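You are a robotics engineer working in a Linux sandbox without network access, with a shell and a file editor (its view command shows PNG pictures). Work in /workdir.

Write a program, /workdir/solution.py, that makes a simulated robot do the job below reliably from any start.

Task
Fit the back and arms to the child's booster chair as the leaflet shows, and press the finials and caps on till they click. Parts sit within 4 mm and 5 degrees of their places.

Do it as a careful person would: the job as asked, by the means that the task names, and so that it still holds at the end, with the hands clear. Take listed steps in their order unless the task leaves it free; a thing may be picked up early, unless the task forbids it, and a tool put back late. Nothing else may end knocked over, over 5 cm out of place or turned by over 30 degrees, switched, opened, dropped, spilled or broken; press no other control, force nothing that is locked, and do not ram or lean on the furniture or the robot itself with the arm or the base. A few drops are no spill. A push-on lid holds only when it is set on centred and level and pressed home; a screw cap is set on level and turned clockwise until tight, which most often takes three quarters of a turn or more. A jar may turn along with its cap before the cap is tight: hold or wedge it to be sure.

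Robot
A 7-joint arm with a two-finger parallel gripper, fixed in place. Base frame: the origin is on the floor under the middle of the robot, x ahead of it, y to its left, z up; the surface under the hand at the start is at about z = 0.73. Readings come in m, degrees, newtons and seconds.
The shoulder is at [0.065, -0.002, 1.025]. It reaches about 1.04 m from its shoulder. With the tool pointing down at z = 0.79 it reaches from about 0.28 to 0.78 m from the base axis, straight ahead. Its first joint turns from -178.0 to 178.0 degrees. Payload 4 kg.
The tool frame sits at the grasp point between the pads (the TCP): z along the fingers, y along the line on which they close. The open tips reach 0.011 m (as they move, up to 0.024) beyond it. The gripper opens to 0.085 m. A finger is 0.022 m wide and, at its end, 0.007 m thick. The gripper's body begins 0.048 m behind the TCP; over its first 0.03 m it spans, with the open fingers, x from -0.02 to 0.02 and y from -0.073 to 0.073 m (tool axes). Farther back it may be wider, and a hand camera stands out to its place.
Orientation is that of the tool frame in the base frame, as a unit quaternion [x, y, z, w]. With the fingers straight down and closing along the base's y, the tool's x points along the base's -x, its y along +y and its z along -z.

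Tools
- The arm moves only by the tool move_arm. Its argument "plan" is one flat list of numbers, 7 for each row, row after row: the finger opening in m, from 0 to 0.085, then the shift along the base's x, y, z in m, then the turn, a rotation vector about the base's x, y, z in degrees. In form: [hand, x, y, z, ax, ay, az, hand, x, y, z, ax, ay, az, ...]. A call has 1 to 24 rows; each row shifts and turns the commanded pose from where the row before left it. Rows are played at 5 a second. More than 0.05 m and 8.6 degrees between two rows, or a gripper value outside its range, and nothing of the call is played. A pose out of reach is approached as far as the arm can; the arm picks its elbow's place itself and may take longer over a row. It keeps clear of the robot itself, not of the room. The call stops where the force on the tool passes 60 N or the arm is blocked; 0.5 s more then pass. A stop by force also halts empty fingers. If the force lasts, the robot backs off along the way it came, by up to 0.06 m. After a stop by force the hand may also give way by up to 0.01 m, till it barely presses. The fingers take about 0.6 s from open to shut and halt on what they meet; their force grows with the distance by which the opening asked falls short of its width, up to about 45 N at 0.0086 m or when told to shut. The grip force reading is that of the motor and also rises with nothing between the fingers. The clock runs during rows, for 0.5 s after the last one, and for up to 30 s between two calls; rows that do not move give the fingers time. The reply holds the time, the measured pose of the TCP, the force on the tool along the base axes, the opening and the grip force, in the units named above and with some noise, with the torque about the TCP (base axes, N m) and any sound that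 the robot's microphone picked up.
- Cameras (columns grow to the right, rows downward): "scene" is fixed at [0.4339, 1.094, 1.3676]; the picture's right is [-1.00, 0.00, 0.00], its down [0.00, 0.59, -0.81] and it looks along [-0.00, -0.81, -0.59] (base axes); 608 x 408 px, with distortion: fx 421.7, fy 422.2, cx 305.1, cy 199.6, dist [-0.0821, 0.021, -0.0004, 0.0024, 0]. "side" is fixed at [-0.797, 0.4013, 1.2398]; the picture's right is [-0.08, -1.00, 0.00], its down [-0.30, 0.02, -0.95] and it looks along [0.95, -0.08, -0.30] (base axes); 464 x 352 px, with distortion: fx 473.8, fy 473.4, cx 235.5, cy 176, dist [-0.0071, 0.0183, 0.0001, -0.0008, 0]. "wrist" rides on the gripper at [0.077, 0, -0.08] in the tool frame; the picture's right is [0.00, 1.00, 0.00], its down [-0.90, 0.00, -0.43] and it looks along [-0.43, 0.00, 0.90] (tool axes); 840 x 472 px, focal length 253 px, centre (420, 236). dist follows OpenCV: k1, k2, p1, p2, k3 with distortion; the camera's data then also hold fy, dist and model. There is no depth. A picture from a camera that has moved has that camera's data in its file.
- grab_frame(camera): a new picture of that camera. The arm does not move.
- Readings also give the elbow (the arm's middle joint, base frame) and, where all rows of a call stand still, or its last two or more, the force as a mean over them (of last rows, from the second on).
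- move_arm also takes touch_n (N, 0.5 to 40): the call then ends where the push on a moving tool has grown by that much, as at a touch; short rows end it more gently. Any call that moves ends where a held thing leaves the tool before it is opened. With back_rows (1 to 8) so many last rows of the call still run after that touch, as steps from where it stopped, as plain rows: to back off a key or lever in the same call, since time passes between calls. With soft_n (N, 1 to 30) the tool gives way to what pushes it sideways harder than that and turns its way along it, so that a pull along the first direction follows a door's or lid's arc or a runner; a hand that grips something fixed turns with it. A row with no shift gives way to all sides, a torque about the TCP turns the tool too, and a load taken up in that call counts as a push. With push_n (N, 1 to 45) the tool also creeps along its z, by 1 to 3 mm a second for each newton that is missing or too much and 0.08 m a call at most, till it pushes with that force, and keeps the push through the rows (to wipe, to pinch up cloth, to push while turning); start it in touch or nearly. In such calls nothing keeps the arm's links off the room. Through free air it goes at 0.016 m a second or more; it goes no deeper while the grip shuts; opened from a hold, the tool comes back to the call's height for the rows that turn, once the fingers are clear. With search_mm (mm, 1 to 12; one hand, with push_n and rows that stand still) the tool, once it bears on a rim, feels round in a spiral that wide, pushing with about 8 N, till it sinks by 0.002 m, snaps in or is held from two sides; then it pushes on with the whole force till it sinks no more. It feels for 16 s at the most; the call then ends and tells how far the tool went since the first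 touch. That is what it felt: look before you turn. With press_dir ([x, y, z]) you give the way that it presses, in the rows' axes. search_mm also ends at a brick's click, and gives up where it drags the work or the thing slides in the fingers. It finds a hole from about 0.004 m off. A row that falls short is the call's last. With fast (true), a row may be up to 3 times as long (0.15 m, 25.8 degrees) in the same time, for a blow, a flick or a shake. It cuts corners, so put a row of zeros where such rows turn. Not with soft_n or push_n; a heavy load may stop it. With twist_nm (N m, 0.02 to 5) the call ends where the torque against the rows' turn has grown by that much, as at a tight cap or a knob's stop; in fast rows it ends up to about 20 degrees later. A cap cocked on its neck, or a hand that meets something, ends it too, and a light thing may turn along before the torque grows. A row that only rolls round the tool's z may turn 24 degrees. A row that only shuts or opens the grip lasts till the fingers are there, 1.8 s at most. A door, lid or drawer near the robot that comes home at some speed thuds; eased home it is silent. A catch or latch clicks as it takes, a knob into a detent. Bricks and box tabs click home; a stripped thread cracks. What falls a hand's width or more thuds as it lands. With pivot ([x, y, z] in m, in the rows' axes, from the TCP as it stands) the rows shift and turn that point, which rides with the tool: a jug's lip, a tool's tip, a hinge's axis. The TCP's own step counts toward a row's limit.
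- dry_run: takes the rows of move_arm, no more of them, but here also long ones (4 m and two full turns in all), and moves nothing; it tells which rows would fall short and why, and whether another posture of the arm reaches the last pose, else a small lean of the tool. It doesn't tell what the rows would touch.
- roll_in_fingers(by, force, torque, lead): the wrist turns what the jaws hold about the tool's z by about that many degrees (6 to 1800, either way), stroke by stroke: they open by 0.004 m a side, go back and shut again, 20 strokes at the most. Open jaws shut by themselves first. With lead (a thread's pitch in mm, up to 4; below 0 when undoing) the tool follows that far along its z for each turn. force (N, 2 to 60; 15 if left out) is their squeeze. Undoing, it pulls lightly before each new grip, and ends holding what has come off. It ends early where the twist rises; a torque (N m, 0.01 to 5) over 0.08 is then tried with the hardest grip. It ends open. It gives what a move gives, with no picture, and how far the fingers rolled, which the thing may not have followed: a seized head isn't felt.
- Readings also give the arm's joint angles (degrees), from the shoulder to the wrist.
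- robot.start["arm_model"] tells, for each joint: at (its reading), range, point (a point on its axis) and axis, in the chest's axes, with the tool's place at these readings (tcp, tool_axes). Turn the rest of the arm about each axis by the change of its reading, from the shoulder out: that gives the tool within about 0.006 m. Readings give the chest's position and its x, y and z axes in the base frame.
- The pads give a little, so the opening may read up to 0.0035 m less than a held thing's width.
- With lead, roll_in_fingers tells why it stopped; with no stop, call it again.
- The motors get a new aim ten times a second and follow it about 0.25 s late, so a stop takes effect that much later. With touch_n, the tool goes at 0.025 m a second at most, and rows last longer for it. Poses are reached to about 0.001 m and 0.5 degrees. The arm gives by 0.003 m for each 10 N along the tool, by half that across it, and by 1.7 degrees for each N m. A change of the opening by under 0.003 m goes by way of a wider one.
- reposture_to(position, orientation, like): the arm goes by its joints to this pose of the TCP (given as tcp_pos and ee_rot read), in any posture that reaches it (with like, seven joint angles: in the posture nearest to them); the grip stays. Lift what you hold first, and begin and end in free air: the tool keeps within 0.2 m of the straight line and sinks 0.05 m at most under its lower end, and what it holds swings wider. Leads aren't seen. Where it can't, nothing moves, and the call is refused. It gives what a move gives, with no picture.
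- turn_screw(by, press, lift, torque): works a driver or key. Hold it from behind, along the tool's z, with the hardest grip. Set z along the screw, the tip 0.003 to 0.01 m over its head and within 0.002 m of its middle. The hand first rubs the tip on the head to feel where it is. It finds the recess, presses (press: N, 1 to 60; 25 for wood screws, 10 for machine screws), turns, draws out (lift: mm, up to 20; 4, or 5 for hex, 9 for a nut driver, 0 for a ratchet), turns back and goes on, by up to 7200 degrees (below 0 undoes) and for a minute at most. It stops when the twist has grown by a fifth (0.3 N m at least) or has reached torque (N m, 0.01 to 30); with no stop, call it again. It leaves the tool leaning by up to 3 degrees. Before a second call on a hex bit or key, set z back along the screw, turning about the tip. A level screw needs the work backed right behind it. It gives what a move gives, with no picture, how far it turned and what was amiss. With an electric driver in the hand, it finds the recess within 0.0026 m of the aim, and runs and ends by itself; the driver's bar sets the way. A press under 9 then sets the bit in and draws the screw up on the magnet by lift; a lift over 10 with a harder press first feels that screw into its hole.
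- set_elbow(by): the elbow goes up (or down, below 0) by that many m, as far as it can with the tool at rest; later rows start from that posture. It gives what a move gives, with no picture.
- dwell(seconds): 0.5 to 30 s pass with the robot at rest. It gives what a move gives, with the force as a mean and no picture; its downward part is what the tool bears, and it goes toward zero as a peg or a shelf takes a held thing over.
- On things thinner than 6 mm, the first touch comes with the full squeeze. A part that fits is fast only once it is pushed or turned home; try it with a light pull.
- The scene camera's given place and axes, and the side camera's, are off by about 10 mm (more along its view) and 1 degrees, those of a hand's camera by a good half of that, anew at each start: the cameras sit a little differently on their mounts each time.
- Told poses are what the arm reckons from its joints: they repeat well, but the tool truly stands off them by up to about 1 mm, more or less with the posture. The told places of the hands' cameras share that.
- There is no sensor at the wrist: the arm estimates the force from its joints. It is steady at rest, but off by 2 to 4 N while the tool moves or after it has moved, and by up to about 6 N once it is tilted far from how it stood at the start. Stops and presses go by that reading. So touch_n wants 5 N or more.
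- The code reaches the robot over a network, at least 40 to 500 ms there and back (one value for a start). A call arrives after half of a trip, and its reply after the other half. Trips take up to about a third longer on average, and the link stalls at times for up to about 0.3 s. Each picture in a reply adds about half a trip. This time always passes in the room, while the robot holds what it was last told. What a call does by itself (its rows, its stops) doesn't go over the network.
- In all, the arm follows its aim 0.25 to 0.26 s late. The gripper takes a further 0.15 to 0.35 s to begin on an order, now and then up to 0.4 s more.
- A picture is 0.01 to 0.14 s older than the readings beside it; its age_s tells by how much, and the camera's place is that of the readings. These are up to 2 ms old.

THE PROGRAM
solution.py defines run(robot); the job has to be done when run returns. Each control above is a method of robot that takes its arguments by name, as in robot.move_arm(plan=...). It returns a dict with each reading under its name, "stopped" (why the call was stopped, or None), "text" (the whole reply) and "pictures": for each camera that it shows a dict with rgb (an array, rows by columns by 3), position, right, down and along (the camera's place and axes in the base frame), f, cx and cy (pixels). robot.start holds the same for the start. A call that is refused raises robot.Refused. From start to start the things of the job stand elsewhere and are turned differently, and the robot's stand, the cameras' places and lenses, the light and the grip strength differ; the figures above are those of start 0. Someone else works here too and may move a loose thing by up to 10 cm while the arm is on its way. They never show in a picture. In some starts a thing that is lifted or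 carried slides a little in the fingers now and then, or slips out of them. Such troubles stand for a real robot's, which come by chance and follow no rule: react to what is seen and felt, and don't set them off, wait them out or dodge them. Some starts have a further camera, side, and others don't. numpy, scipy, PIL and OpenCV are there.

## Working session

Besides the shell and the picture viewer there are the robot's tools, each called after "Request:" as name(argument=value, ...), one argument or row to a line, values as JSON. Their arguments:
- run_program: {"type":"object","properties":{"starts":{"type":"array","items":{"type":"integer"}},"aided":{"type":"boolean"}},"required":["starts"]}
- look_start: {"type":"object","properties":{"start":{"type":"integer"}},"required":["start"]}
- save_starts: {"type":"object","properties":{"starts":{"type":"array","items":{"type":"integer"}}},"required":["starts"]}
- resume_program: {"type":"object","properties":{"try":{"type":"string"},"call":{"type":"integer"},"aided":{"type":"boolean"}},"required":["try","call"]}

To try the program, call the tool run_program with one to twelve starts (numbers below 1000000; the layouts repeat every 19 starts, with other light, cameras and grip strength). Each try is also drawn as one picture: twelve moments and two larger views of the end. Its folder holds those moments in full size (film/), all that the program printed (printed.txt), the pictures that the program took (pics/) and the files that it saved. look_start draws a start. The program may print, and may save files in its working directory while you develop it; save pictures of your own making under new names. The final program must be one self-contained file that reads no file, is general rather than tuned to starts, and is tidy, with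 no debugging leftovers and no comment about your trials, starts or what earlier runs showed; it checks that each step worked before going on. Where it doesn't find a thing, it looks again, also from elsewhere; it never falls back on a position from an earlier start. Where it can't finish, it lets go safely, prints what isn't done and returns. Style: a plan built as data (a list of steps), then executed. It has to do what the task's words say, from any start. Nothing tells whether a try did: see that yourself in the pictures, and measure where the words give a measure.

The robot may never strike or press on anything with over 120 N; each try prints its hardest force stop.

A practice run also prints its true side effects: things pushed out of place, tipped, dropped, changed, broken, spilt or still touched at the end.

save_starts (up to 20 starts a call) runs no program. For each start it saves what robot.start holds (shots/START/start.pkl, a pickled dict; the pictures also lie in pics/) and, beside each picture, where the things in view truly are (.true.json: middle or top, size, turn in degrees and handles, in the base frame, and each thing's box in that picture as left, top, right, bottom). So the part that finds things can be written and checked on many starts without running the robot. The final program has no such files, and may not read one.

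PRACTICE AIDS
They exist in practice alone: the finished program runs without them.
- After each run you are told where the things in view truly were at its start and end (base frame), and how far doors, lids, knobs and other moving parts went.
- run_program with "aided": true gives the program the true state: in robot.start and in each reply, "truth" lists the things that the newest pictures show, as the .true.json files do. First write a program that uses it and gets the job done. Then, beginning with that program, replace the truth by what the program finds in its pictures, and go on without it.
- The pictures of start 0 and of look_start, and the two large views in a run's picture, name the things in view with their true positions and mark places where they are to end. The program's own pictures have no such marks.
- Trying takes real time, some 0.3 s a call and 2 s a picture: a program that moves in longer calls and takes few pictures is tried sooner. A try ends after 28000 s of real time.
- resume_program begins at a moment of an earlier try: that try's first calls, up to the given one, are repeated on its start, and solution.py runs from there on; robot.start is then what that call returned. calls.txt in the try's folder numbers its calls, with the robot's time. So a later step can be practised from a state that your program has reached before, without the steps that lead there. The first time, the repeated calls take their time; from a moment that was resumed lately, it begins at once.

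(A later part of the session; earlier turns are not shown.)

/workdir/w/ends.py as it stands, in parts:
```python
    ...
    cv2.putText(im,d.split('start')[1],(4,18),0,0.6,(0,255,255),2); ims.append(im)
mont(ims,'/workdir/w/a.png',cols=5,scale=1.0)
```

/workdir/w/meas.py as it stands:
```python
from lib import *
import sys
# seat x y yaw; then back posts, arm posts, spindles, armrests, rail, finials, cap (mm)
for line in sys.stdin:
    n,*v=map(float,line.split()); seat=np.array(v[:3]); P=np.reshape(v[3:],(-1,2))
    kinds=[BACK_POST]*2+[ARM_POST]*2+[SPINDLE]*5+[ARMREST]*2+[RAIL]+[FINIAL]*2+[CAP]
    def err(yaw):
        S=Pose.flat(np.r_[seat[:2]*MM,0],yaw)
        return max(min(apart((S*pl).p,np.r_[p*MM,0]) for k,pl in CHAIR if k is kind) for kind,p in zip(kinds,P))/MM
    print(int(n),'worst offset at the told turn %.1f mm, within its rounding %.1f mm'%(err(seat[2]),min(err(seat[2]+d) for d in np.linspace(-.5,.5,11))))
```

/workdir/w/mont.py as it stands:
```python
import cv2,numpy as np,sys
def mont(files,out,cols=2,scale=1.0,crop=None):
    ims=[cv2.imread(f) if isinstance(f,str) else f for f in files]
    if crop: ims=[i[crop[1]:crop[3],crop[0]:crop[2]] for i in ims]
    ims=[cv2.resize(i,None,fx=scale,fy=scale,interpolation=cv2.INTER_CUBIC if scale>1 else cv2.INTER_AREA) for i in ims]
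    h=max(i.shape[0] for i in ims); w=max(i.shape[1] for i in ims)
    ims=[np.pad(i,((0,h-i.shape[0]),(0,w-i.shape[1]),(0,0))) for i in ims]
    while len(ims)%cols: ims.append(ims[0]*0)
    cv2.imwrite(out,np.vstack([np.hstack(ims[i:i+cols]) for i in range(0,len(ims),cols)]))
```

Request:
run_program(
  starts=[294,295,296,297,298,299,300,301,302,303],
)

```text
start 294: the program ran to its end; ended at 491 s after 321 calls; force stops 0; side effects: none; picture: runs/065_start294/film.png
truly, at the start (base frame, m): booster chair seat middle [0.415, 0.397, 0.759], turned -43.0 degrees; chair back post middle [0.627, 0.268, 0.844], turned -45.0 degrees; chair back post middle [0.594, 0.302, 0.844], turned -45.0 degrees; chair arm post middle [0.485, 0.127, 0.795], turned -45.0 degrees; chair arm post middle [0.451, 0.162, 0.795], turned -45.0 degrees; chair spindle middle [0.592, 0.233, 0.826], turned -45.0 degrees; chair spindle middle [0.558, 0.267, 0.826], turned -45.0 degrees; chair spindle middle [0.556, 0.198, 0.826], turned -45.0 degrees; chair spindle middle [0.522, 0.232, 0.826], turned -45.0 degrees; chair spindle middle [0.521, 0.162, 0.826], turned -45.0 degrees; chair armrest middle [0.376, 0.621, 0.736], turned -54.0 degrees; chair armrest middle [0.238, 0.607, 0.736], turned -47.0 degrees; red crest rail middle [0.712, 0.219, 0.747], turned 41.0 degrees; red chair finial middle [0.122, 0.454, 0.741], turned 143.0 degrees; red chair finial middle [0.596, 0.463, 0.741], turned -124.0 degrees; dark armrest cap middle [0.211, 0.485, 0.738], turned 87.0 degrees
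truly, at the end (base frame, m): booster chair seat middle [0.415, 0.397, 0.759], turned -43.0 degrees; chair back post middle [0.557, 0.39, 0.864], turned -44.0 degrees; chair back post middle [0.4, 0.538, 0.864], turned -12.0 degrees; chair arm post middle [0.455, 0.281, 0.815], turned -30.0 degrees; chair arm post middle [0.297, 0.429, 0.815], turned 2.0 degrees; chair spindle middle [0.504, 0.44, 0.846], turned -74.0 degrees; chair spindle middle [0.478, 0.464, 0.846], turned -28.0 degrees; chair spindle middle [0.426, 0.514, 0.846], turned -73.0 degrees; chair spindle middle [0.452, 0.489, 0.846], turned 32.0 degrees; chair spindle middle [0.531, 0.415, 0.846], turned 47.0 degrees; chair armrest middle [0.501, 0.33, 0.857], turned -43.0 degrees; chair armrest middle [0.343, 0.478, 0.857], turned -44.0 degrees; red crest rail middle [0.479, 0.465, 0.943], turned 137.0 degrees; red chair finial middle [0.4, 0.538, 0.971], turned 133.0 degrees; red chair finial middle [0.557, 0.39, 0.971], turned -110.0 degrees; dark armrest cap middle [0.297, 0.429, 0.872], turned 73.0 degrees
The chair is put together.

start 295: the program ran to its end; ended at 628 s after 350 calls; force stops 0; side effects: none; picture: runs/065_start295/film.png
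truly, at the start (base frame, m): booster chair seat middle [0.404, 0.454, 0.759], turned -43.0 degrees; chair back post middle [0.601, 0.31, 0.844], turned -47.0 degrees; chair back post middle [0.568, 0.345, 0.844], turned -47.0 degrees; chair arm post middle [0.455, 0.173, 0.795], turned -47.0 degrees; chair arm post middle [0.422, 0.208, 0.795], turned -47.0 degrees; chair spindle middle [0.564, 0.276, 0.826], turned -47.0 degrees; chair spindle middle [0.531, 0.311, 0.826], turned -47.0 degrees; chair spindle middle [0.528, 0.241, 0.826], turned -47.0 degrees; chair spindle middle [0.495, 0.276, 0.826], turned -47.0 degrees; chair spindle middle [0.492, 0.207, 0.826], turned -47.0 degrees; chair armrest middle [0.325, 0.621, 0.736], turned -43.0 degrees; chair armrest middle [0.124, 0.577, 0.736], turned 111.0 degrees; red crest rail middle [0.596, 0.193, 0.747], turned -134.0 degrees; red chair finial middle [0.191, 0.388, 0.741], turned -158.0 degrees; red chair finial middle [0.437, 0.658, 0.741], turned -84.0 degrees; dark armrest cap middle [0.195, 0.496, 0.738], turned 85.0 degrees
truly, at the end (base frame, m): booster chair seat middle [0.404, 0.454, 0.759], turned -43.0 degrees; chair back post middle [0.546, 0.449, 0.864], turned -27.0 degrees; chair back post middle [0.387, 0.595, 0.864], turned -13.0 degrees; chair arm post middle [0.444, 0.338, 0.815], turned -28.0 degrees; chair arm post middle [0.285, 0.485, 0.815], turned -13.0 degrees; chair spindle middle [0.413, 0.571, 0.846], turned 47.0 degrees; chair spindle middle [0.439, 0.546, 0.846], turned -73.0 degrees; chair spindle middle [0.492, 0.498, 0.846], turned 32.0 degrees; chair spindle middle [0.466, 0.522, 0.846], turned -28.0 degrees; chair spindle middle [0.519, 0.473, 0.846], turned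 32.0 degrees; chair armrest middle [0.49, 0.388, 0.857], turned -43.0 degrees; chair armrest middle [0.331, 0.535, 0.857], turned -43.0 degrees; red crest rail middle [0.466, 0.522, 0.943], turned 137.0 degrees; red chair finial middle [0.546, 0.449, 0.971], turned -125.0 degrees; red chair finial middle [0.387, 0.595, 0.971], turned -81.0 degrees; dark armrest cap middle [0.444, 0.338, 0.872], turned 12.0 degrees
The chair is put together.

start 296: the program ran to its end; ended at 523 s after 327 calls; force stops 0; side effects: none; picture: runs/065_start296/film.png
truly, at the start (base frame, m): booster chair seat middle [0.308, 0.466, 0.759], turned -45.0 degrees; chair back post middle [0.589, 0.356, 0.844], turned -48.0 degrees; chair back post middle [0.557, 0.392, 0.844], turned -48.0 degrees; chair arm post middle [0.441, 0.222, 0.795], turned -48.0 degrees; chair arm post middle [0.409, 0.258, 0.795], turned -48.0 degrees; chair spindle middle [0.552, 0.323, 0.826], turned -48.0 degrees; chair spindle middle [0.52, 0.358, 0.826], turned -48.0 degrees; chair spindle middle [0.515, 0.289, 0.826], turned -48.0 degrees; chair spindle middle [0.483, 0.325, 0.826], turned -48.0 degrees; chair spindle middle [0.478, 0.256, 0.826], turned -48.0 degrees; chair armrest middle [0.302, 0.696, 0.736], turned -42.0 degrees; chair armrest middle [0.223, 0.732, 0.736], turned -42.0 degrees; red crest rail middle [0.544, 0.552, 0.747], turned -25.0 degrees; red chair finial middle [0.142, 0.583, 0.741], turned 173.0 degrees; red chair finial middle [0.362, 0.619, 0.741], turned 161.0 degrees; dark armrest cap middle [0.179, 0.365, 0.738], turned -118.0 degrees
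truly, at the end (base frame, m): booster chair seat middle [0.308, 0.466, 0.759], turned -45.0 degrees; chair back post middle [0.45, 0.455, 0.864], turned -31.0 degrees; chair back post middle [0.297, 0.608, 0.864], turned 1.0 degrees; chair arm post middle [0.344, 0.349, 0.815], turned -31.0 degrees; chair arm post middle [0.191, 0.501, 0.815], turned -14.0 degrees; chair spindle middle [0.373, 0.531, 0.846], turned -16.0 degrees; chair spindle middle [0.348, 0.557, 0.846], turned 15.0 degrees; chair spindle middle [0.322, 0.582, 0.846], turned -90.0 degrees; chair spindle middle [0.424, 0.48, 0.846], turned 15.0 degrees; chair spindle middle [0.399, 0.506, 0.846], turned 30.0 degrees; chair armrest middle [0.239, 0.549, 0.857], turned -45.0 degrees; chair armrest middle [0.391, 0.397, 0.857], turned -45.0 degrees; red crest rail middle [0.373, 0.531, 0.943], turned 135.0 degrees; red chair finial middle [0.297, 0.608, 0.971], turned 175.0 degrees; red chair finial middle [0.449, 0.455, 0.971], turned -138.0 degrees; dark armrest cap middle [0.191, 0.501, 0.872], turned -111.0 degrees
The chair is put together.

start 297: the program ran to its end; ended at 823 s after 463 calls; force stops 0; side effects: none; picture: runs/065_start297/film.png
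truly, at the start (base frame, m): booster chair seat middle [0.431, 0.424, 0.759], turned -121.0 degrees; chair back post middle [0.662, 0.314, 0.844], turned -44.0 degrees; chair back post middle [0.627, 0.347, 0.844], turned -44.0 degrees; chair arm post middle [0.523, 0.17, 0.795], turned -44.0 degrees; chair arm post middle [0.488, 0.203, 0.795], turned -44.0 degrees; chair spindle middle [0.627, 0.278, 0.826], turned -44.0 degrees; chair spindle middle [0.593, 0.311, 0.826], turned -44.0 degrees; chair spindle middle [0.592, 0.242, 0.826], turned -44.0 degrees; chair spindle middle [0.558, 0.275, 0.826], turned -44.0 degrees; chair spindle middle [0.558, 0.206, 0.826], turned -44.0 degrees; chair armrest middle [0.656, 0.509, 0.736], turned -122.0 degrees; chair armrest middle [0.384, 0.662, 0.736], turned 151.0 degrees; red crest rail middle [0.689, 0.253, 0.747], turned -141.0 degrees; red chair finial middle [0.189, 0.517, 0.741], turned -54.0 degrees; red chair finial middle [0.203, 0.443, 0.741], turned -40.0 degrees; dark armrest cap middle [0.358, 0.237, 0.738], turned 51.0 degrees
truly, at the end (base frame, m): booster chair seat middle [0.4, 0.37, 0.759], turned -121.0 degrees; chair back post middle [0.424, 0.231, 0.864], turned -43.0 degrees; chair back post middle [0.534, 0.417, 0.864], turned -31.0 degrees; chair arm post middle [0.405, 0.493, 0.815], turned -1.0 degrees; chair arm post middle [0.295, 0.307, 0.815], turned -16.0 degrees; chair spindle middle [0.442, 0.262, 0.846], turned -20.0 degrees; chair spindle middle [0.516, 0.386, 0.846], turned -31.0 degrees; chair spindle middle [0.461, 0.293, 0.846], turned -29.0 degrees; chair spindle middle [0.479, 0.324, 0.846], turned -31.0 degrees; chair spindle middle [0.498, 0.355, 0.846], turned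 -15.0 degrees; chair armrest middle [0.463, 0.459, 0.857], turned -120.0 degrees; chair armrest middle [0.354, 0.273, 0.857], turned -121.0 degrees; red crest rail middle [0.479, 0.324, 0.943], turned -121.0 degrees; red chair finial middle [0.534, 0.417, 0.971], turned -84.0 degrees; red chair finial middle [0.424, 0.231, 0.971], turned -81.0 degrees; dark armrest cap middle [0.405, 0.493, 0.872], turned 49.0 degrees
Trying to fit the spindle at 72 mm: the part slipped out of the fingers.
The chair is put together.

start 298: the program ran to its end; ended at 645 s after 357 calls; force stops 0; side effects: none; picture: runs/065_start298/film.png
truly, at the start (base frame, m): booster chair seat middle [0.535, 0.451, 0.759], turned 47.0 degrees; chair back post middle [0.637, 0.234, 0.844], turned -48.0 degrees; chair back post middle [0.605, 0.27, 0.844], turned -48.0 degrees; chair arm post middle [0.488, 0.1, 0.795], turned -48.0 degrees; chair arm post middle [0.456, 0.136, 0.795], turned -48.0 degrees; chair spindle middle [0.599, 0.2, 0.826], turned -48.0 degrees; chair spindle middle [0.567, 0.236, 0.826], turned -48.0 degrees; chair spindle middle [0.562, 0.167, 0.826], turned -48.0 degrees; chair spindle middle [0.53, 0.203, 0.826], turned -48.0 degrees; chair spindle middle [0.525, 0.134, 0.826], turned -48.0 degrees; chair armrest middle [0.465, 0.631, 0.736], turned 136.0 degrees; chair armrest middle [0.389, 0.668, 0.736], turned -36.0 degrees; red crest rail middle [0.753, 0.187, 0.747], turned 52.0 degrees; red chair finial middle [0.594, 0.079, 0.741], turned 140.0 degrees; red chair finial middle [0.327, 0.329, 0.741], turned -106.0 degrees; dark armrest cap middle [0.647, 0.326, 0.738], turned 67.0 degrees
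truly, at the end (base frame, m): booster chair seat middle [0.453, 0.366, 0.759], turned 47.0 degrees; chair back post middle [0.461, 0.507, 0.864], turned -29.0 degrees; chair back post middle [0.312, 0.35, 0.864], turned -29.0 degrees; chair arm post middle [0.421, 0.247, 0.815], turned -28.0 degrees; chair arm post middle [0.57, 0.404, 0.815], turned -29.0 degrees; chair spindle middle [0.436, 0.481, 0.846], turned 2.0 degrees; chair spindle middle [0.387, 0.429, 0.846], turned -29.0 degrees; chair spindle middle [0.337, 0.377, 0.846], turned 17.0 degrees; chair spindle middle [0.362, 0.403, 0.846], turned 2.0 degrees; chair spindle middle [0.411, 0.455, 0.846], turned 2.0 degrees; chair armrest middle [0.521, 0.451, 0.857], turned 47.0 degrees; chair armrest middle [0.372, 0.294, 0.857], turned 46.0 degrees; red crest rail middle [0.387, 0.429, 0.943], turned 47.0 degrees; red chair finial middle [0.461, 0.507, 0.971], turned -174.0 degrees; red chair finial middle [0.312, 0.35, 0.971], turned -89.0 degrees; dark armrest cap middle [0.57, 0.404, 0.872], turned 83.0 degrees
The chair is put together.

start 299: the program ran to its end; ended at 510 s after 340 calls; force stops 0; side effects: none; picture: runs/065_start299/film.png
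truly, at the start (base frame, m): booster chair seat middle [0.401, 0.404, 0.759], turned -44.0 degrees; chair back post middle [0.69, 0.325, 0.844], turned -54.0 degrees; chair back post middle [0.662, 0.364, 0.844], turned -54.0 degrees; chair arm post middle [0.528, 0.208, 0.795], turned -54.0 degrees; chair arm post middle [0.5, 0.247, 0.795], turned -54.0 degrees; chair spindle middle [0.65, 0.296, 0.826], turned -54.0 degrees; chair spindle middle [0.622, 0.335, 0.826], turned -54.0 degrees; chair spindle middle [0.609, 0.267, 0.826], turned -54.0 degrees; chair spindle middle [0.581, 0.306, 0.826], turned -54.0 degrees; chair spindle middle [0.569, 0.237, 0.826], turned -54.0 degrees; chair armrest middle [0.259, 0.576, 0.736], turned 134.0 degrees; chair armrest middle [0.438, 0.659, 0.736], turned -133.0 degrees; red crest rail middle [0.637, 0.171, 0.747], turned -134.0 degrees; red chair finial middle [0.42, 0.158, 0.741], turned 175.0 degrees; red chair finial middle [0.131, 0.439, 0.741], turned 173.0 degrees; dark armrest cap middle [0.485, 0.075, 0.738], turned -179.0 degrees
truly, at the end (base frame, m): booster chair seat middle [0.401, 0.404, 0.759], turned -44.0 degrees; chair back post middle [0.543, 0.395, 0.864], turned -30.0 degrees; chair back post middle [0.388, 0.545, 0.864], turned -13.0 degrees; chair arm post middle [0.283, 0.437, 0.815], turned -15.0 degrees; chair arm post middle [0.438, 0.287, 0.815], turned -44.0 degrees; chair spindle middle [0.439, 0.495, 0.846], turned 31.0 degrees; chair spindle middle [0.491, 0.445, 0.846], turned -104.0 degrees; chair spindle middle [0.414, 0.52, 0.846], turned -74.0 degrees; chair spindle middle [0.517, 0.419, 0.846], turned 16.0 degrees; chair spindle middle [0.465, 0.47, 0.846], turned -30.0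 degrees; chair armrest middle [0.33, 0.486, 0.857], turned -44.0 degrees; chair armrest middle [0.486, 0.335, 0.857], turned -44.0 degrees; red crest rail middle [0.466, 0.47, 0.943], turned -44.0 degrees; red chair finial middle [0.543, 0.395, 0.971], turned 175.0 degrees; red chair finial middle [0.388, 0.545, 0.971], turned 160.0 degrees; dark armrest cap middle [0.283, 0.437, 0.872], turned -133.0 degrees
The chair is put together.

start 300: the program ran to its end; ended at 747 s after 364 calls; force stops 0; side effects: none; picture: runs/065_start300/film.png
truly, at the start (base frame, m): booster chair seat middle [0.462, 0.543, 0.759], turned -139.0 degrees; chair back post middle [0.642, 0.373, 0.844], turned -47.0 degrees; chair back post middle [0.61, 0.408, 0.844], turned -47.0 degrees; chair arm post middle [0.495, 0.237, 0.795], turned -47.0 degrees; chair arm post middle [0.463, 0.273, 0.795], turned -47.0 degrees; chair spindle middle [0.606, 0.339, 0.826], turned -47.0 degrees; chair spindle middle [0.573, 0.374, 0.826], turned -47.0 degrees; chair spindle middle [0.569, 0.305, 0.826], turned -47.0 degrees; chair spindle middle [0.536, 0.34, 0.826], turned -47.0 degrees; chair spindle middle [0.532, 0.271, 0.826], turned -47.0 degrees; chair armrest middle [0.406, 0.773, 0.736], turned -45.0 degrees; chair armrest middle [0.237, 0.639, 0.736], turned 133.0 degrees; red crest rail middle [0.644, 0.238, 0.747], turned 47.0 degrees; red chair finial middle [0.275, 0.589, 0.741], turned -86.0 degrees; red chair finial middle [0.357, 0.396, 0.741], turned 96.0 degrees; dark armrest cap middle [0.375, 0.268, 0.738], turned -69.0 degrees
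truly, at the end (base frame, m): booster chair seat middle [0.365, 0.476, 0.759], turned -139.0 degrees; chair back post middle [0.343, 0.336, 0.864], turned -18.0 degrees; chair back post middle [0.507, 0.476, 0.864], turned -35.0 degrees; chair arm post middle [0.246, 0.45, 0.815], turned 11.0 degrees; chair arm post middle [0.409, 0.59, 0.815], turned -19.0 degrees; chair spindle middle [0.371, 0.359, 0.846], turned -5.0 degrees; chair spindle middle [0.48, 0.453, 0.846], turned -49.0 degrees; chair spindle middle [0.425, 0.406, 0.846], turned -35.0 degrees; chair spindle middle [0.453, 0.429, 0.846], turned -19.0 degrees; chair spindle middle [0.398, 0.382, 0.846], turned -4.0 degrees; chair armrest middle [0.29, 0.398, 0.857], turned -139.0 degrees; chair armrest middle [0.454, 0.539, 0.857], turned -139.0 degrees; red crest rail middle [0.425, 0.406, 0.943], turned 41.0 degrees; red chair finial middle [0.343, 0.336, 0.971], turned -133.0 degrees; red chair finial middle [0.507, 0.476, 0.971], turned 92.0 degrees; dark armrest cap middle [0.246, 0.45, 0.872], turned 17.0 degrees
The chair is put together.

start 301: the program ran to its end; ended at 1062 s after 548 calls; force stops 0; side effects: none; picture: runs/065_start301/film.png
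truly, at the start (base frame, m): booster chair seat middle [0.506, 0.364, 0.759], turned -47.0 degrees; chair back post middle [0.725, 0.26, 0.844], turned -43.0 degrees; chair back post middle [0.69, 0.292, 0.844], turned -43.0 degrees; chair arm post middle [0.589, 0.113, 0.795], turned -43.0 degrees; chair arm post middle [0.553, 0.146, 0.795], turned -43.0 degrees; chair spindle middle [0.691, 0.223, 0.826], turned -43.0 degrees; chair spindle middle [0.656, 0.256, 0.826], turned -43.0 degrees; chair spindle middle [0.657, 0.186, 0.826], turned -43.0 degrees; chair spindle middle [0.621, 0.219, 0.826], turned -43.0 degrees; chair spindle middle [0.623, 0.15, 0.826], turned -43.0 degrees; chair armrest middle [0.528, 0.698, 0.736], turned -46.0 degrees; chair armrest middle [0.641, 0.537, 0.736], turned -148.0 degrees; red crest rail middle [0.711, 0.119, 0.747], turned -138.0 degrees; red chair finial middle [0.301, 0.508, 0.741], turned -84.0 degrees; red chair finial middle [0.363, 0.289, 0.741], turned -1.0 degrees; dark armrest cap middle [0.468, 0.153, 0.738], turned -90.0 degrees
truly, at the end (base frame, m): booster chair seat middle [0.491, 0.35, 0.759], turned -47.0 degrees; chair back post middle [0.632, 0.333, 0.864], turned -36.0 degrees; chair back post middle [0.485, 0.492, 0.864], turned -17.0 degrees; chair arm post middle [0.522, 0.231, 0.815], turned -31.0 degrees; chair arm post middle [0.375, 0.389, 0.815], turned -3.0 degrees; chair spindle middle [0.607, 0.36, 0.846], turned -92.0 degrees; chair spindle middle [0.582, 0.386, 0.846], turned -76.0 degrees; chair spindle middle [0.533, 0.439, 0.846], turned 43.0 degrees; chair spindle middle [0.558, 0.412, 0.846], turned -15.0 degrees; chair spindle middle [0.509, 0.465, 0.846], turned -77.0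 degrees; chair armrest middle [0.424, 0.435, 0.857], turned -47.0 degrees; chair armrest middle [0.572, 0.278, 0.857], turned -47.0 degrees; red crest rail middle [0.558, 0.413, 0.942], turned 133.0 degrees; red chair finial middle [0.485, 0.492, 0.971], turned -85.0 degrees; red chair finial middle [0.632, 0.334, 0.971], turned 58.0 degrees; dark armrest cap middle [0.522, 0.231, 0.872], turned 28.0 degrees
Trying to fit the crest rail at 0 mm: the part slipped out of the fingers.
Trying to fit the crest rail at 0 mm: the crest rail does not go into its place.
Trying to fit the crest rail at 0 mm: the part slipped out of the fingers.
The chair is put together.

start 302: the program ran to its end; ended at 538 s after 356 calls; force stops 0; side effects: none; picture: runs/065_start302/film.png
truly, at the start (base frame, m): booster chair seat middle [0.687, 0.089, 0.759], turned -171.0 degrees; chair back post middle [0.716, -0.145, 0.844], turned -89.0 degrees; chair back post middle [0.715, -0.097, 0.844], turned -89.0 degrees; chair arm post middle [0.516, -0.149, 0.795], turned -89.0 degrees; chair arm post middle [0.515, -0.101, 0.795], turned -89.0 degrees; chair spindle middle [0.666, -0.146, 0.826], turned -89.0 degrees; chair spindle middle [0.665, -0.098, 0.826], turned -89.0 degrees; chair spindle middle [0.616, -0.147, 0.826], turned -89.0 degrees; chair spindle middle [0.615, -0.099, 0.826], turned -89.0 degrees; chair spindle middle [0.566, -0.148, 0.826], turned -89.0 degrees; chair armrest middle [0.62, 0.267, 0.736], turned -96.0 degrees; chair armrest middle [0.717, 0.348, 0.736], turned 80.0 degrees; red crest rail middle [0.582, -0.227, 0.747], turned 2.0 degrees; red chair finial middle [0.557, 0.388, 0.741], turned -176.0 degrees; red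 chair finial middle [0.469, 0.067, 0.741], turned 132.0 degrees; dark armrest cap middle [0.392, 0.105, 0.738], turned -171.0 degrees
truly, at the end (base frame, m): booster chair seat middle [0.593, 0.072, 0.759], turned -170.0 degrees; chair back post middle [0.503, -0.037, 0.864], turned -80.0 degrees; chair back post middle [0.716, -0.001, 0.864], turned -81.0 degrees; chair arm post middle [0.69, 0.148, 0.815], turned -66.0 degrees; chair arm post middle [0.477, 0.111, 0.815], turned -49.0 degrees; chair spindle middle [0.644, -0.013, 0.846], turned -80.0 degrees; chair spindle middle [0.538, -0.031, 0.846], turned -96.0 degrees; chair spindle middle [0.68, -0.007, 0.846], turned -80.0 degrees; chair spindle middle [0.609, -0.019, 0.846], turned -80.0 degrees; chair spindle middle [0.574, -0.025, 0.846], turned -96.0 degrees; chair armrest middle [0.702, 0.08, 0.857], turned -170.0 degrees; chair armrest middle [0.489, 0.044, 0.857], turned -170.0 degrees; red crest rail middle [0.609, -0.019, 0.943], turned 10.0 degrees; red chair finial middle [0.716, -0.001, 0.971], turned 135.0 degrees; red chair finial middle [0.503, -0.037, 0.971], turned 107.0 degrees; dark armrest cap middle [0.477, 0.111, 0.872], turned 169.0 degrees
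The chair is put together.

start 303: the program ran to its end; ended at 601 s after 383 calls; force stops 0; side effects: none; picture: runs/065_start303/film.png
truly, at the start (base frame, m): booster chair seat middle [0.376, 0.498, 0.759], turned -44.0 degrees; chair back post middle [0.587, 0.385, 0.844], turned -49.0 degrees; chair back post middle [0.555, 0.421, 0.844], turned -49.0 degrees; chair arm post middle [0.437, 0.252, 0.795], turned -49.0 degrees; chair arm post middle [0.405, 0.288, 0.795], turned -49.0 degrees; chair spindle middle [0.55, 0.352, 0.826], turned -49.0 degrees; chair spindle middle [0.518, 0.388, 0.826], turned -49.0 degrees; chair spindle middle [0.512, 0.318, 0.826], turned -49.0 degrees; chair spindle middle [0.48, 0.354, 0.826], turned -49.0 degrees; chair spindle middle [0.475, 0.285, 0.826], turned -49.0 degrees; chair armrest middle [0.373, 0.739, 0.736], turned -144.0 degrees; chair armrest middle [0.195, 0.638, 0.736], turned 145.0 degrees; red crest rail middle [0.603, 0.278, 0.747], turned 43.0 degrees; red chair finial middle [0.19, 0.426, 0.741], turned -147.0 degrees; red chair finial middle [0.337, 0.279, 0.741], turned 161.0 degrees; dark armrest cap middle [0.394, 0.222, 0.738], turned 43.0 degrees
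truly, at the end (base frame, m): booster chair seat middle [0.359, 0.479, 0.759], turned -43.0 degrees; chair back post middle [0.5, 0.472, 0.864], turned -55.0 degrees; chair back post middle [0.343, 0.62, 0.864], turned -9.0 degrees; chair arm post middle [0.397, 0.363, 0.815], turned -28.0 degrees; chair arm post middle [0.24, 0.511, 0.815], turned -13.0 degrees; chair spindle middle [0.395, 0.571, 0.846], turned 31.0 degrees; chair spindle middle [0.448, 0.521, 0.846], turned 16.0 degrees; chair spindle middle [0.474, 0.497, 0.846], turned 32.0 degrees; chair spindle middle [0.369, 0.595, 0.846], turned 32.0 degrees; chair spindle middle [0.422, 0.546, 0.846], turned -29.0 degrees; chair armrest middle [0.444, 0.412, 0.857], turned -43.0 degrees; chair armrest middle [0.287, 0.561, 0.857], turned -43.0 degrees; red crest rail middle [0.422, 0.546, 0.942], turned 137.0 degrees; red chair finial middle [0.343, 0.62, 0.971], turned -101.0 degrees; red chair finial middle [0.5, 0.472, 0.971], turned -152.0 degrees; dark armrest cap middle [0.24, 0.511, 0.872], turned 89.0 degrees
The chair is put together.
```

```bash
cd /workdir/w; python - <<'E'
import glob,cv2,numpy as np
from mont import mont
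ims=[]
for d in sorted(glob.glob('/workdir/runs/065_start*')):
    im=cv2.imread(sorted(glob.glob(d+'/film/*.png'))[-1]); H,W=im.shape[:2]
    b,g,r=[c.astype(int) for c in cv2.split(im)]; m=((r>2.1*g)&(r>2.1*b)&(r>60)).astype(np.uint8); n,l,st,c=cv2.connectedComponentsWithStats(cv2.dilate(m,np.ones((5,5))))
    x,y=c[1+st[1:,4].argmax()].astype(int)
    x0=int(np.clip(x-115,0,W-260)); y0=int(np.clip(y-60,0,H-200)); im=cv2.resize(im[y0:y0+200,x0:x0+260],None,fx=1.45,fy=1.45,interpolation=cv2.INTER_CUBIC)
    cv2.putText(im,d.split('start')[1],(4,18),0,0.6,(0,255,255),2); ims.append(im)
mont(ims,'/workdir/w/a.png',cols=4,scale=1.0)
E
python meas.py <<'E'
294 415 397 -43 557 390 400 538 455 281 297 429 504 440 478 464 426 514 452 489 531 415 501 330 343 478 479 465 400 538 557 390 297 429
295 404 454 -43 546 449 387 595 444 338 285 485 413 571 439 546 492 498 466 522 519 473 490 388 331 535 466 522 546 449 387 595 444 338
296 308 466 -45 450 455 297 608 344 349 191 501 373 531 348 557 322 582 424 480 399 506 239 549 391 397 373 531 297 608 449 455 191 501
297 400 370 -121 424 231 534 417 405 493 295 307 442 262 516 386 461 293 479 324 498 355 463 459 354 273 479 324 534 417 424 231 405 493
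298 453 366 47 461 507 312 350 421 247 570 404 436 481 387 429 337 377 362 403 411 455 521 451 372 294 387 429 461 507 312 350 570 404
299 401 404 -44 543 395 388 545 283 437 438 287 439 495 491 445 414 520 517 419 465 470 330 486 486 335 466 470 543 395 388 545 283 437
300 365 476 -139 343 336 507 476 246 450 409 590 371 359 480 453 425 406 453 429 398 382 290 398 454 539 425 406 343 336 507 476 246 450
301 491 350 -47 632 333 485 492 522 231 375 389 607 360 582 386 533 439 558 412 509 465 424 435 572 278 558 413 485 492 632 334 522 231
302 593 72 -170 503 -37 716 -1 690 148 477 111 644 -13 538 -31 680 -7 609 -19 574 -25 702 80 489 44 609 -19 716 -1 503 -37 477 111
303 359 479 -43 500 472 343 620 397 363 240 511 395 571 448 521 474 497 369 595 422 546 444 412 287 561 422 546 343 620 500 472 240 511
E
cmp ../solution.py final_v3.py && cmp ../solution.py ../runs/065_start303/solution.py && echo same
```

```text
294 worst offset at the told turn 1.4 mm, within its rounding 1.4 mm
295 worst offset at the told turn 1.7 mm, within its rounding 1.0 mm
296 worst offset at the told turn 0.7 mm, within its rounding 0.7 mm
297 worst offset at the told turn 1.9 mm, within its rounding 1.1 mm
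298 worst offset at the told turn 1.8 mm, within its rounding 0.9 mm
299 worst offset at the told turn 1.2 mm, within its rounding 1.1 mm
300 worst offset at the told turn 1.4 mm, within its rounding 1.0 mm
301 worst offset at the told turn 0.9 mm, within its rounding 0.9 mm
302 worst offset at the told turn 1.7 mm, within its rounding 1.2 mm
303 worst offset at the told turn 1.5 mm, within its rounding 1.0 mm
same
```

View /workdir/w/a.png

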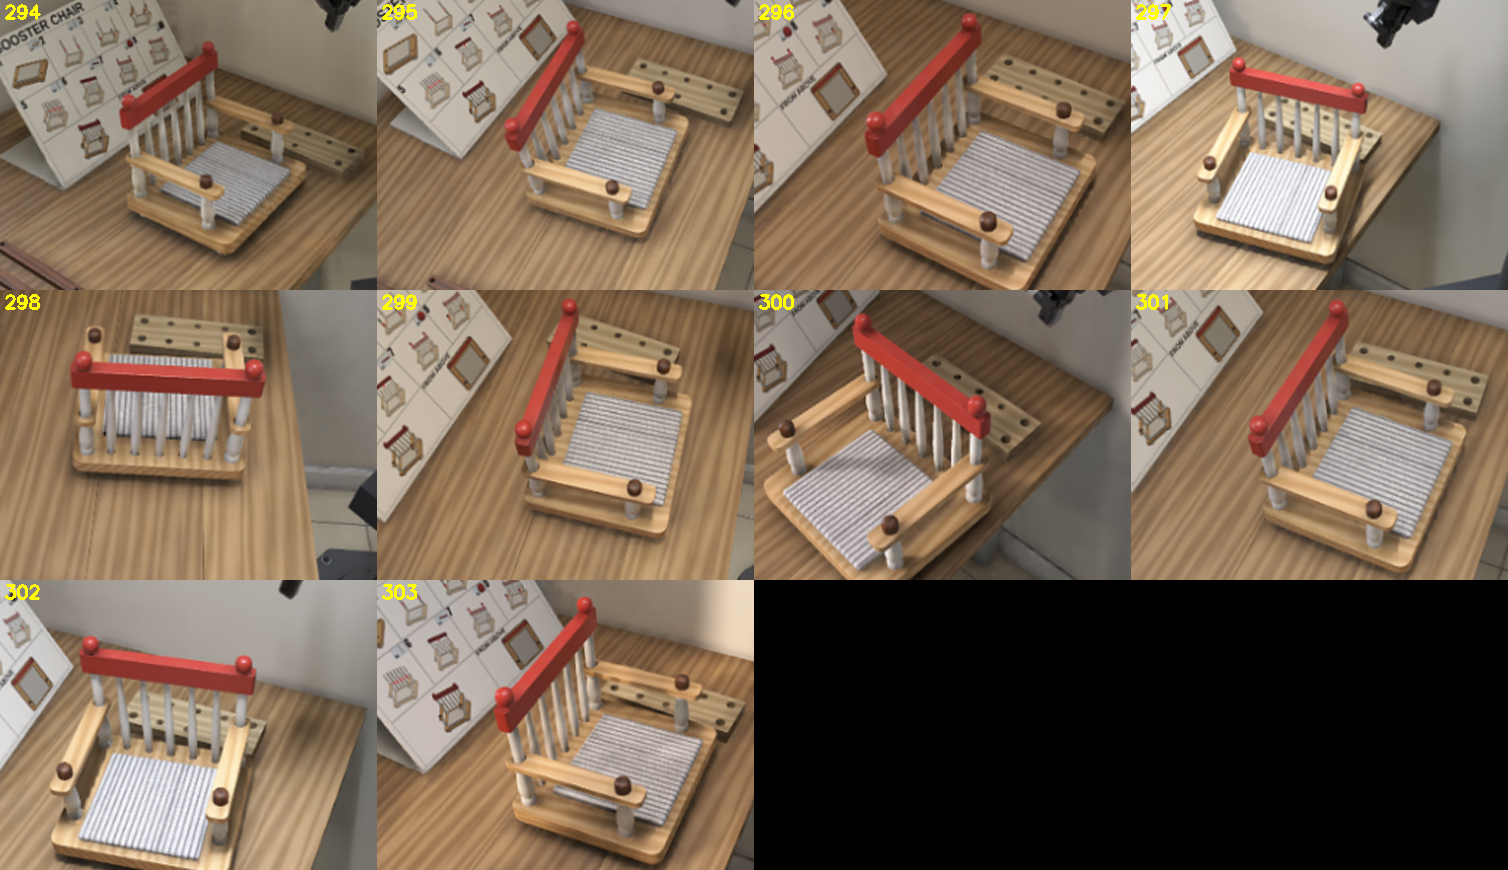

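View /workdir/runs/065_start301/film.png

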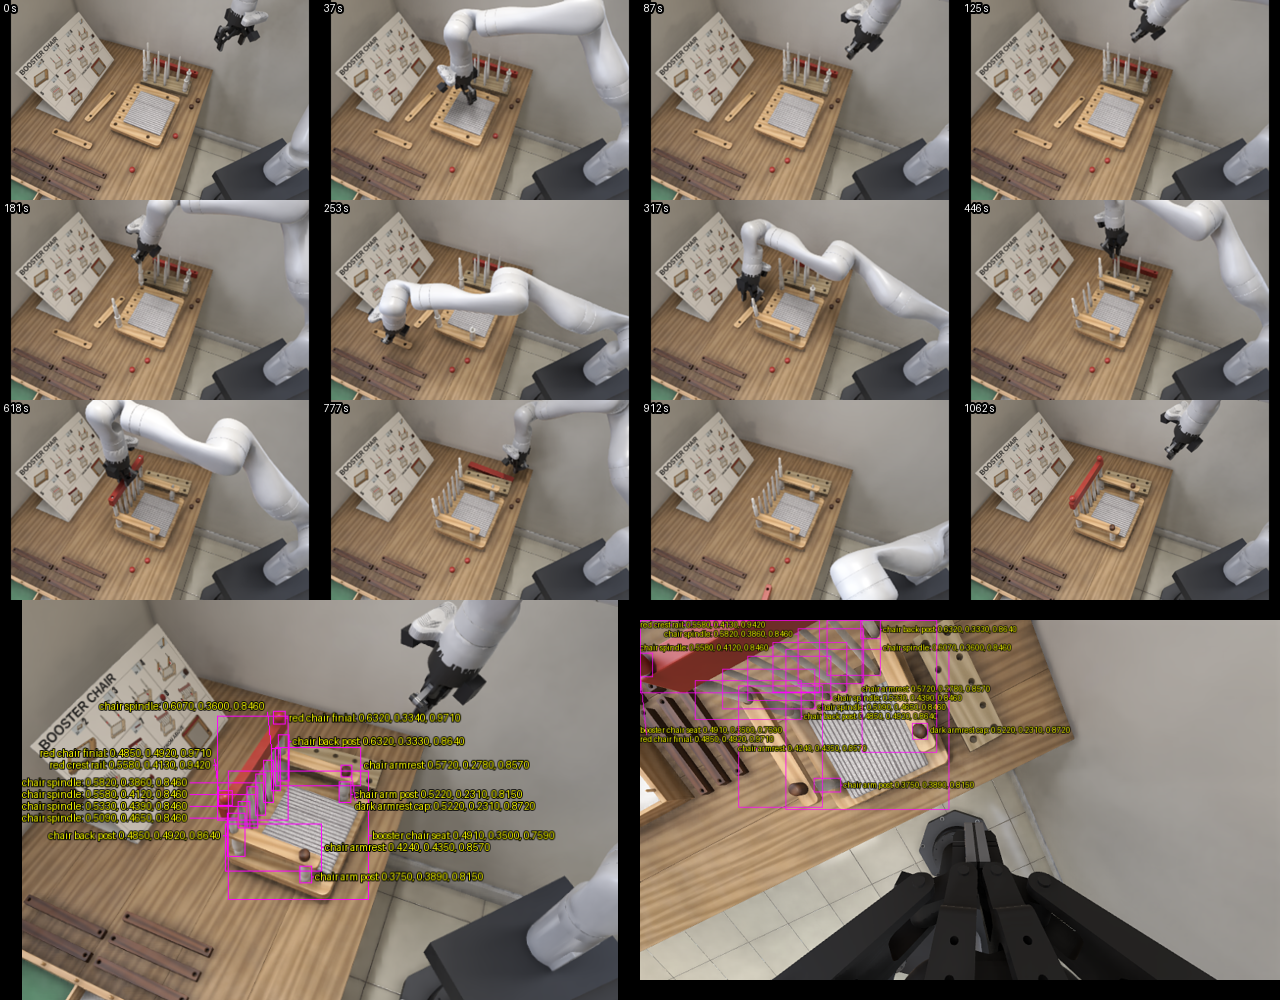

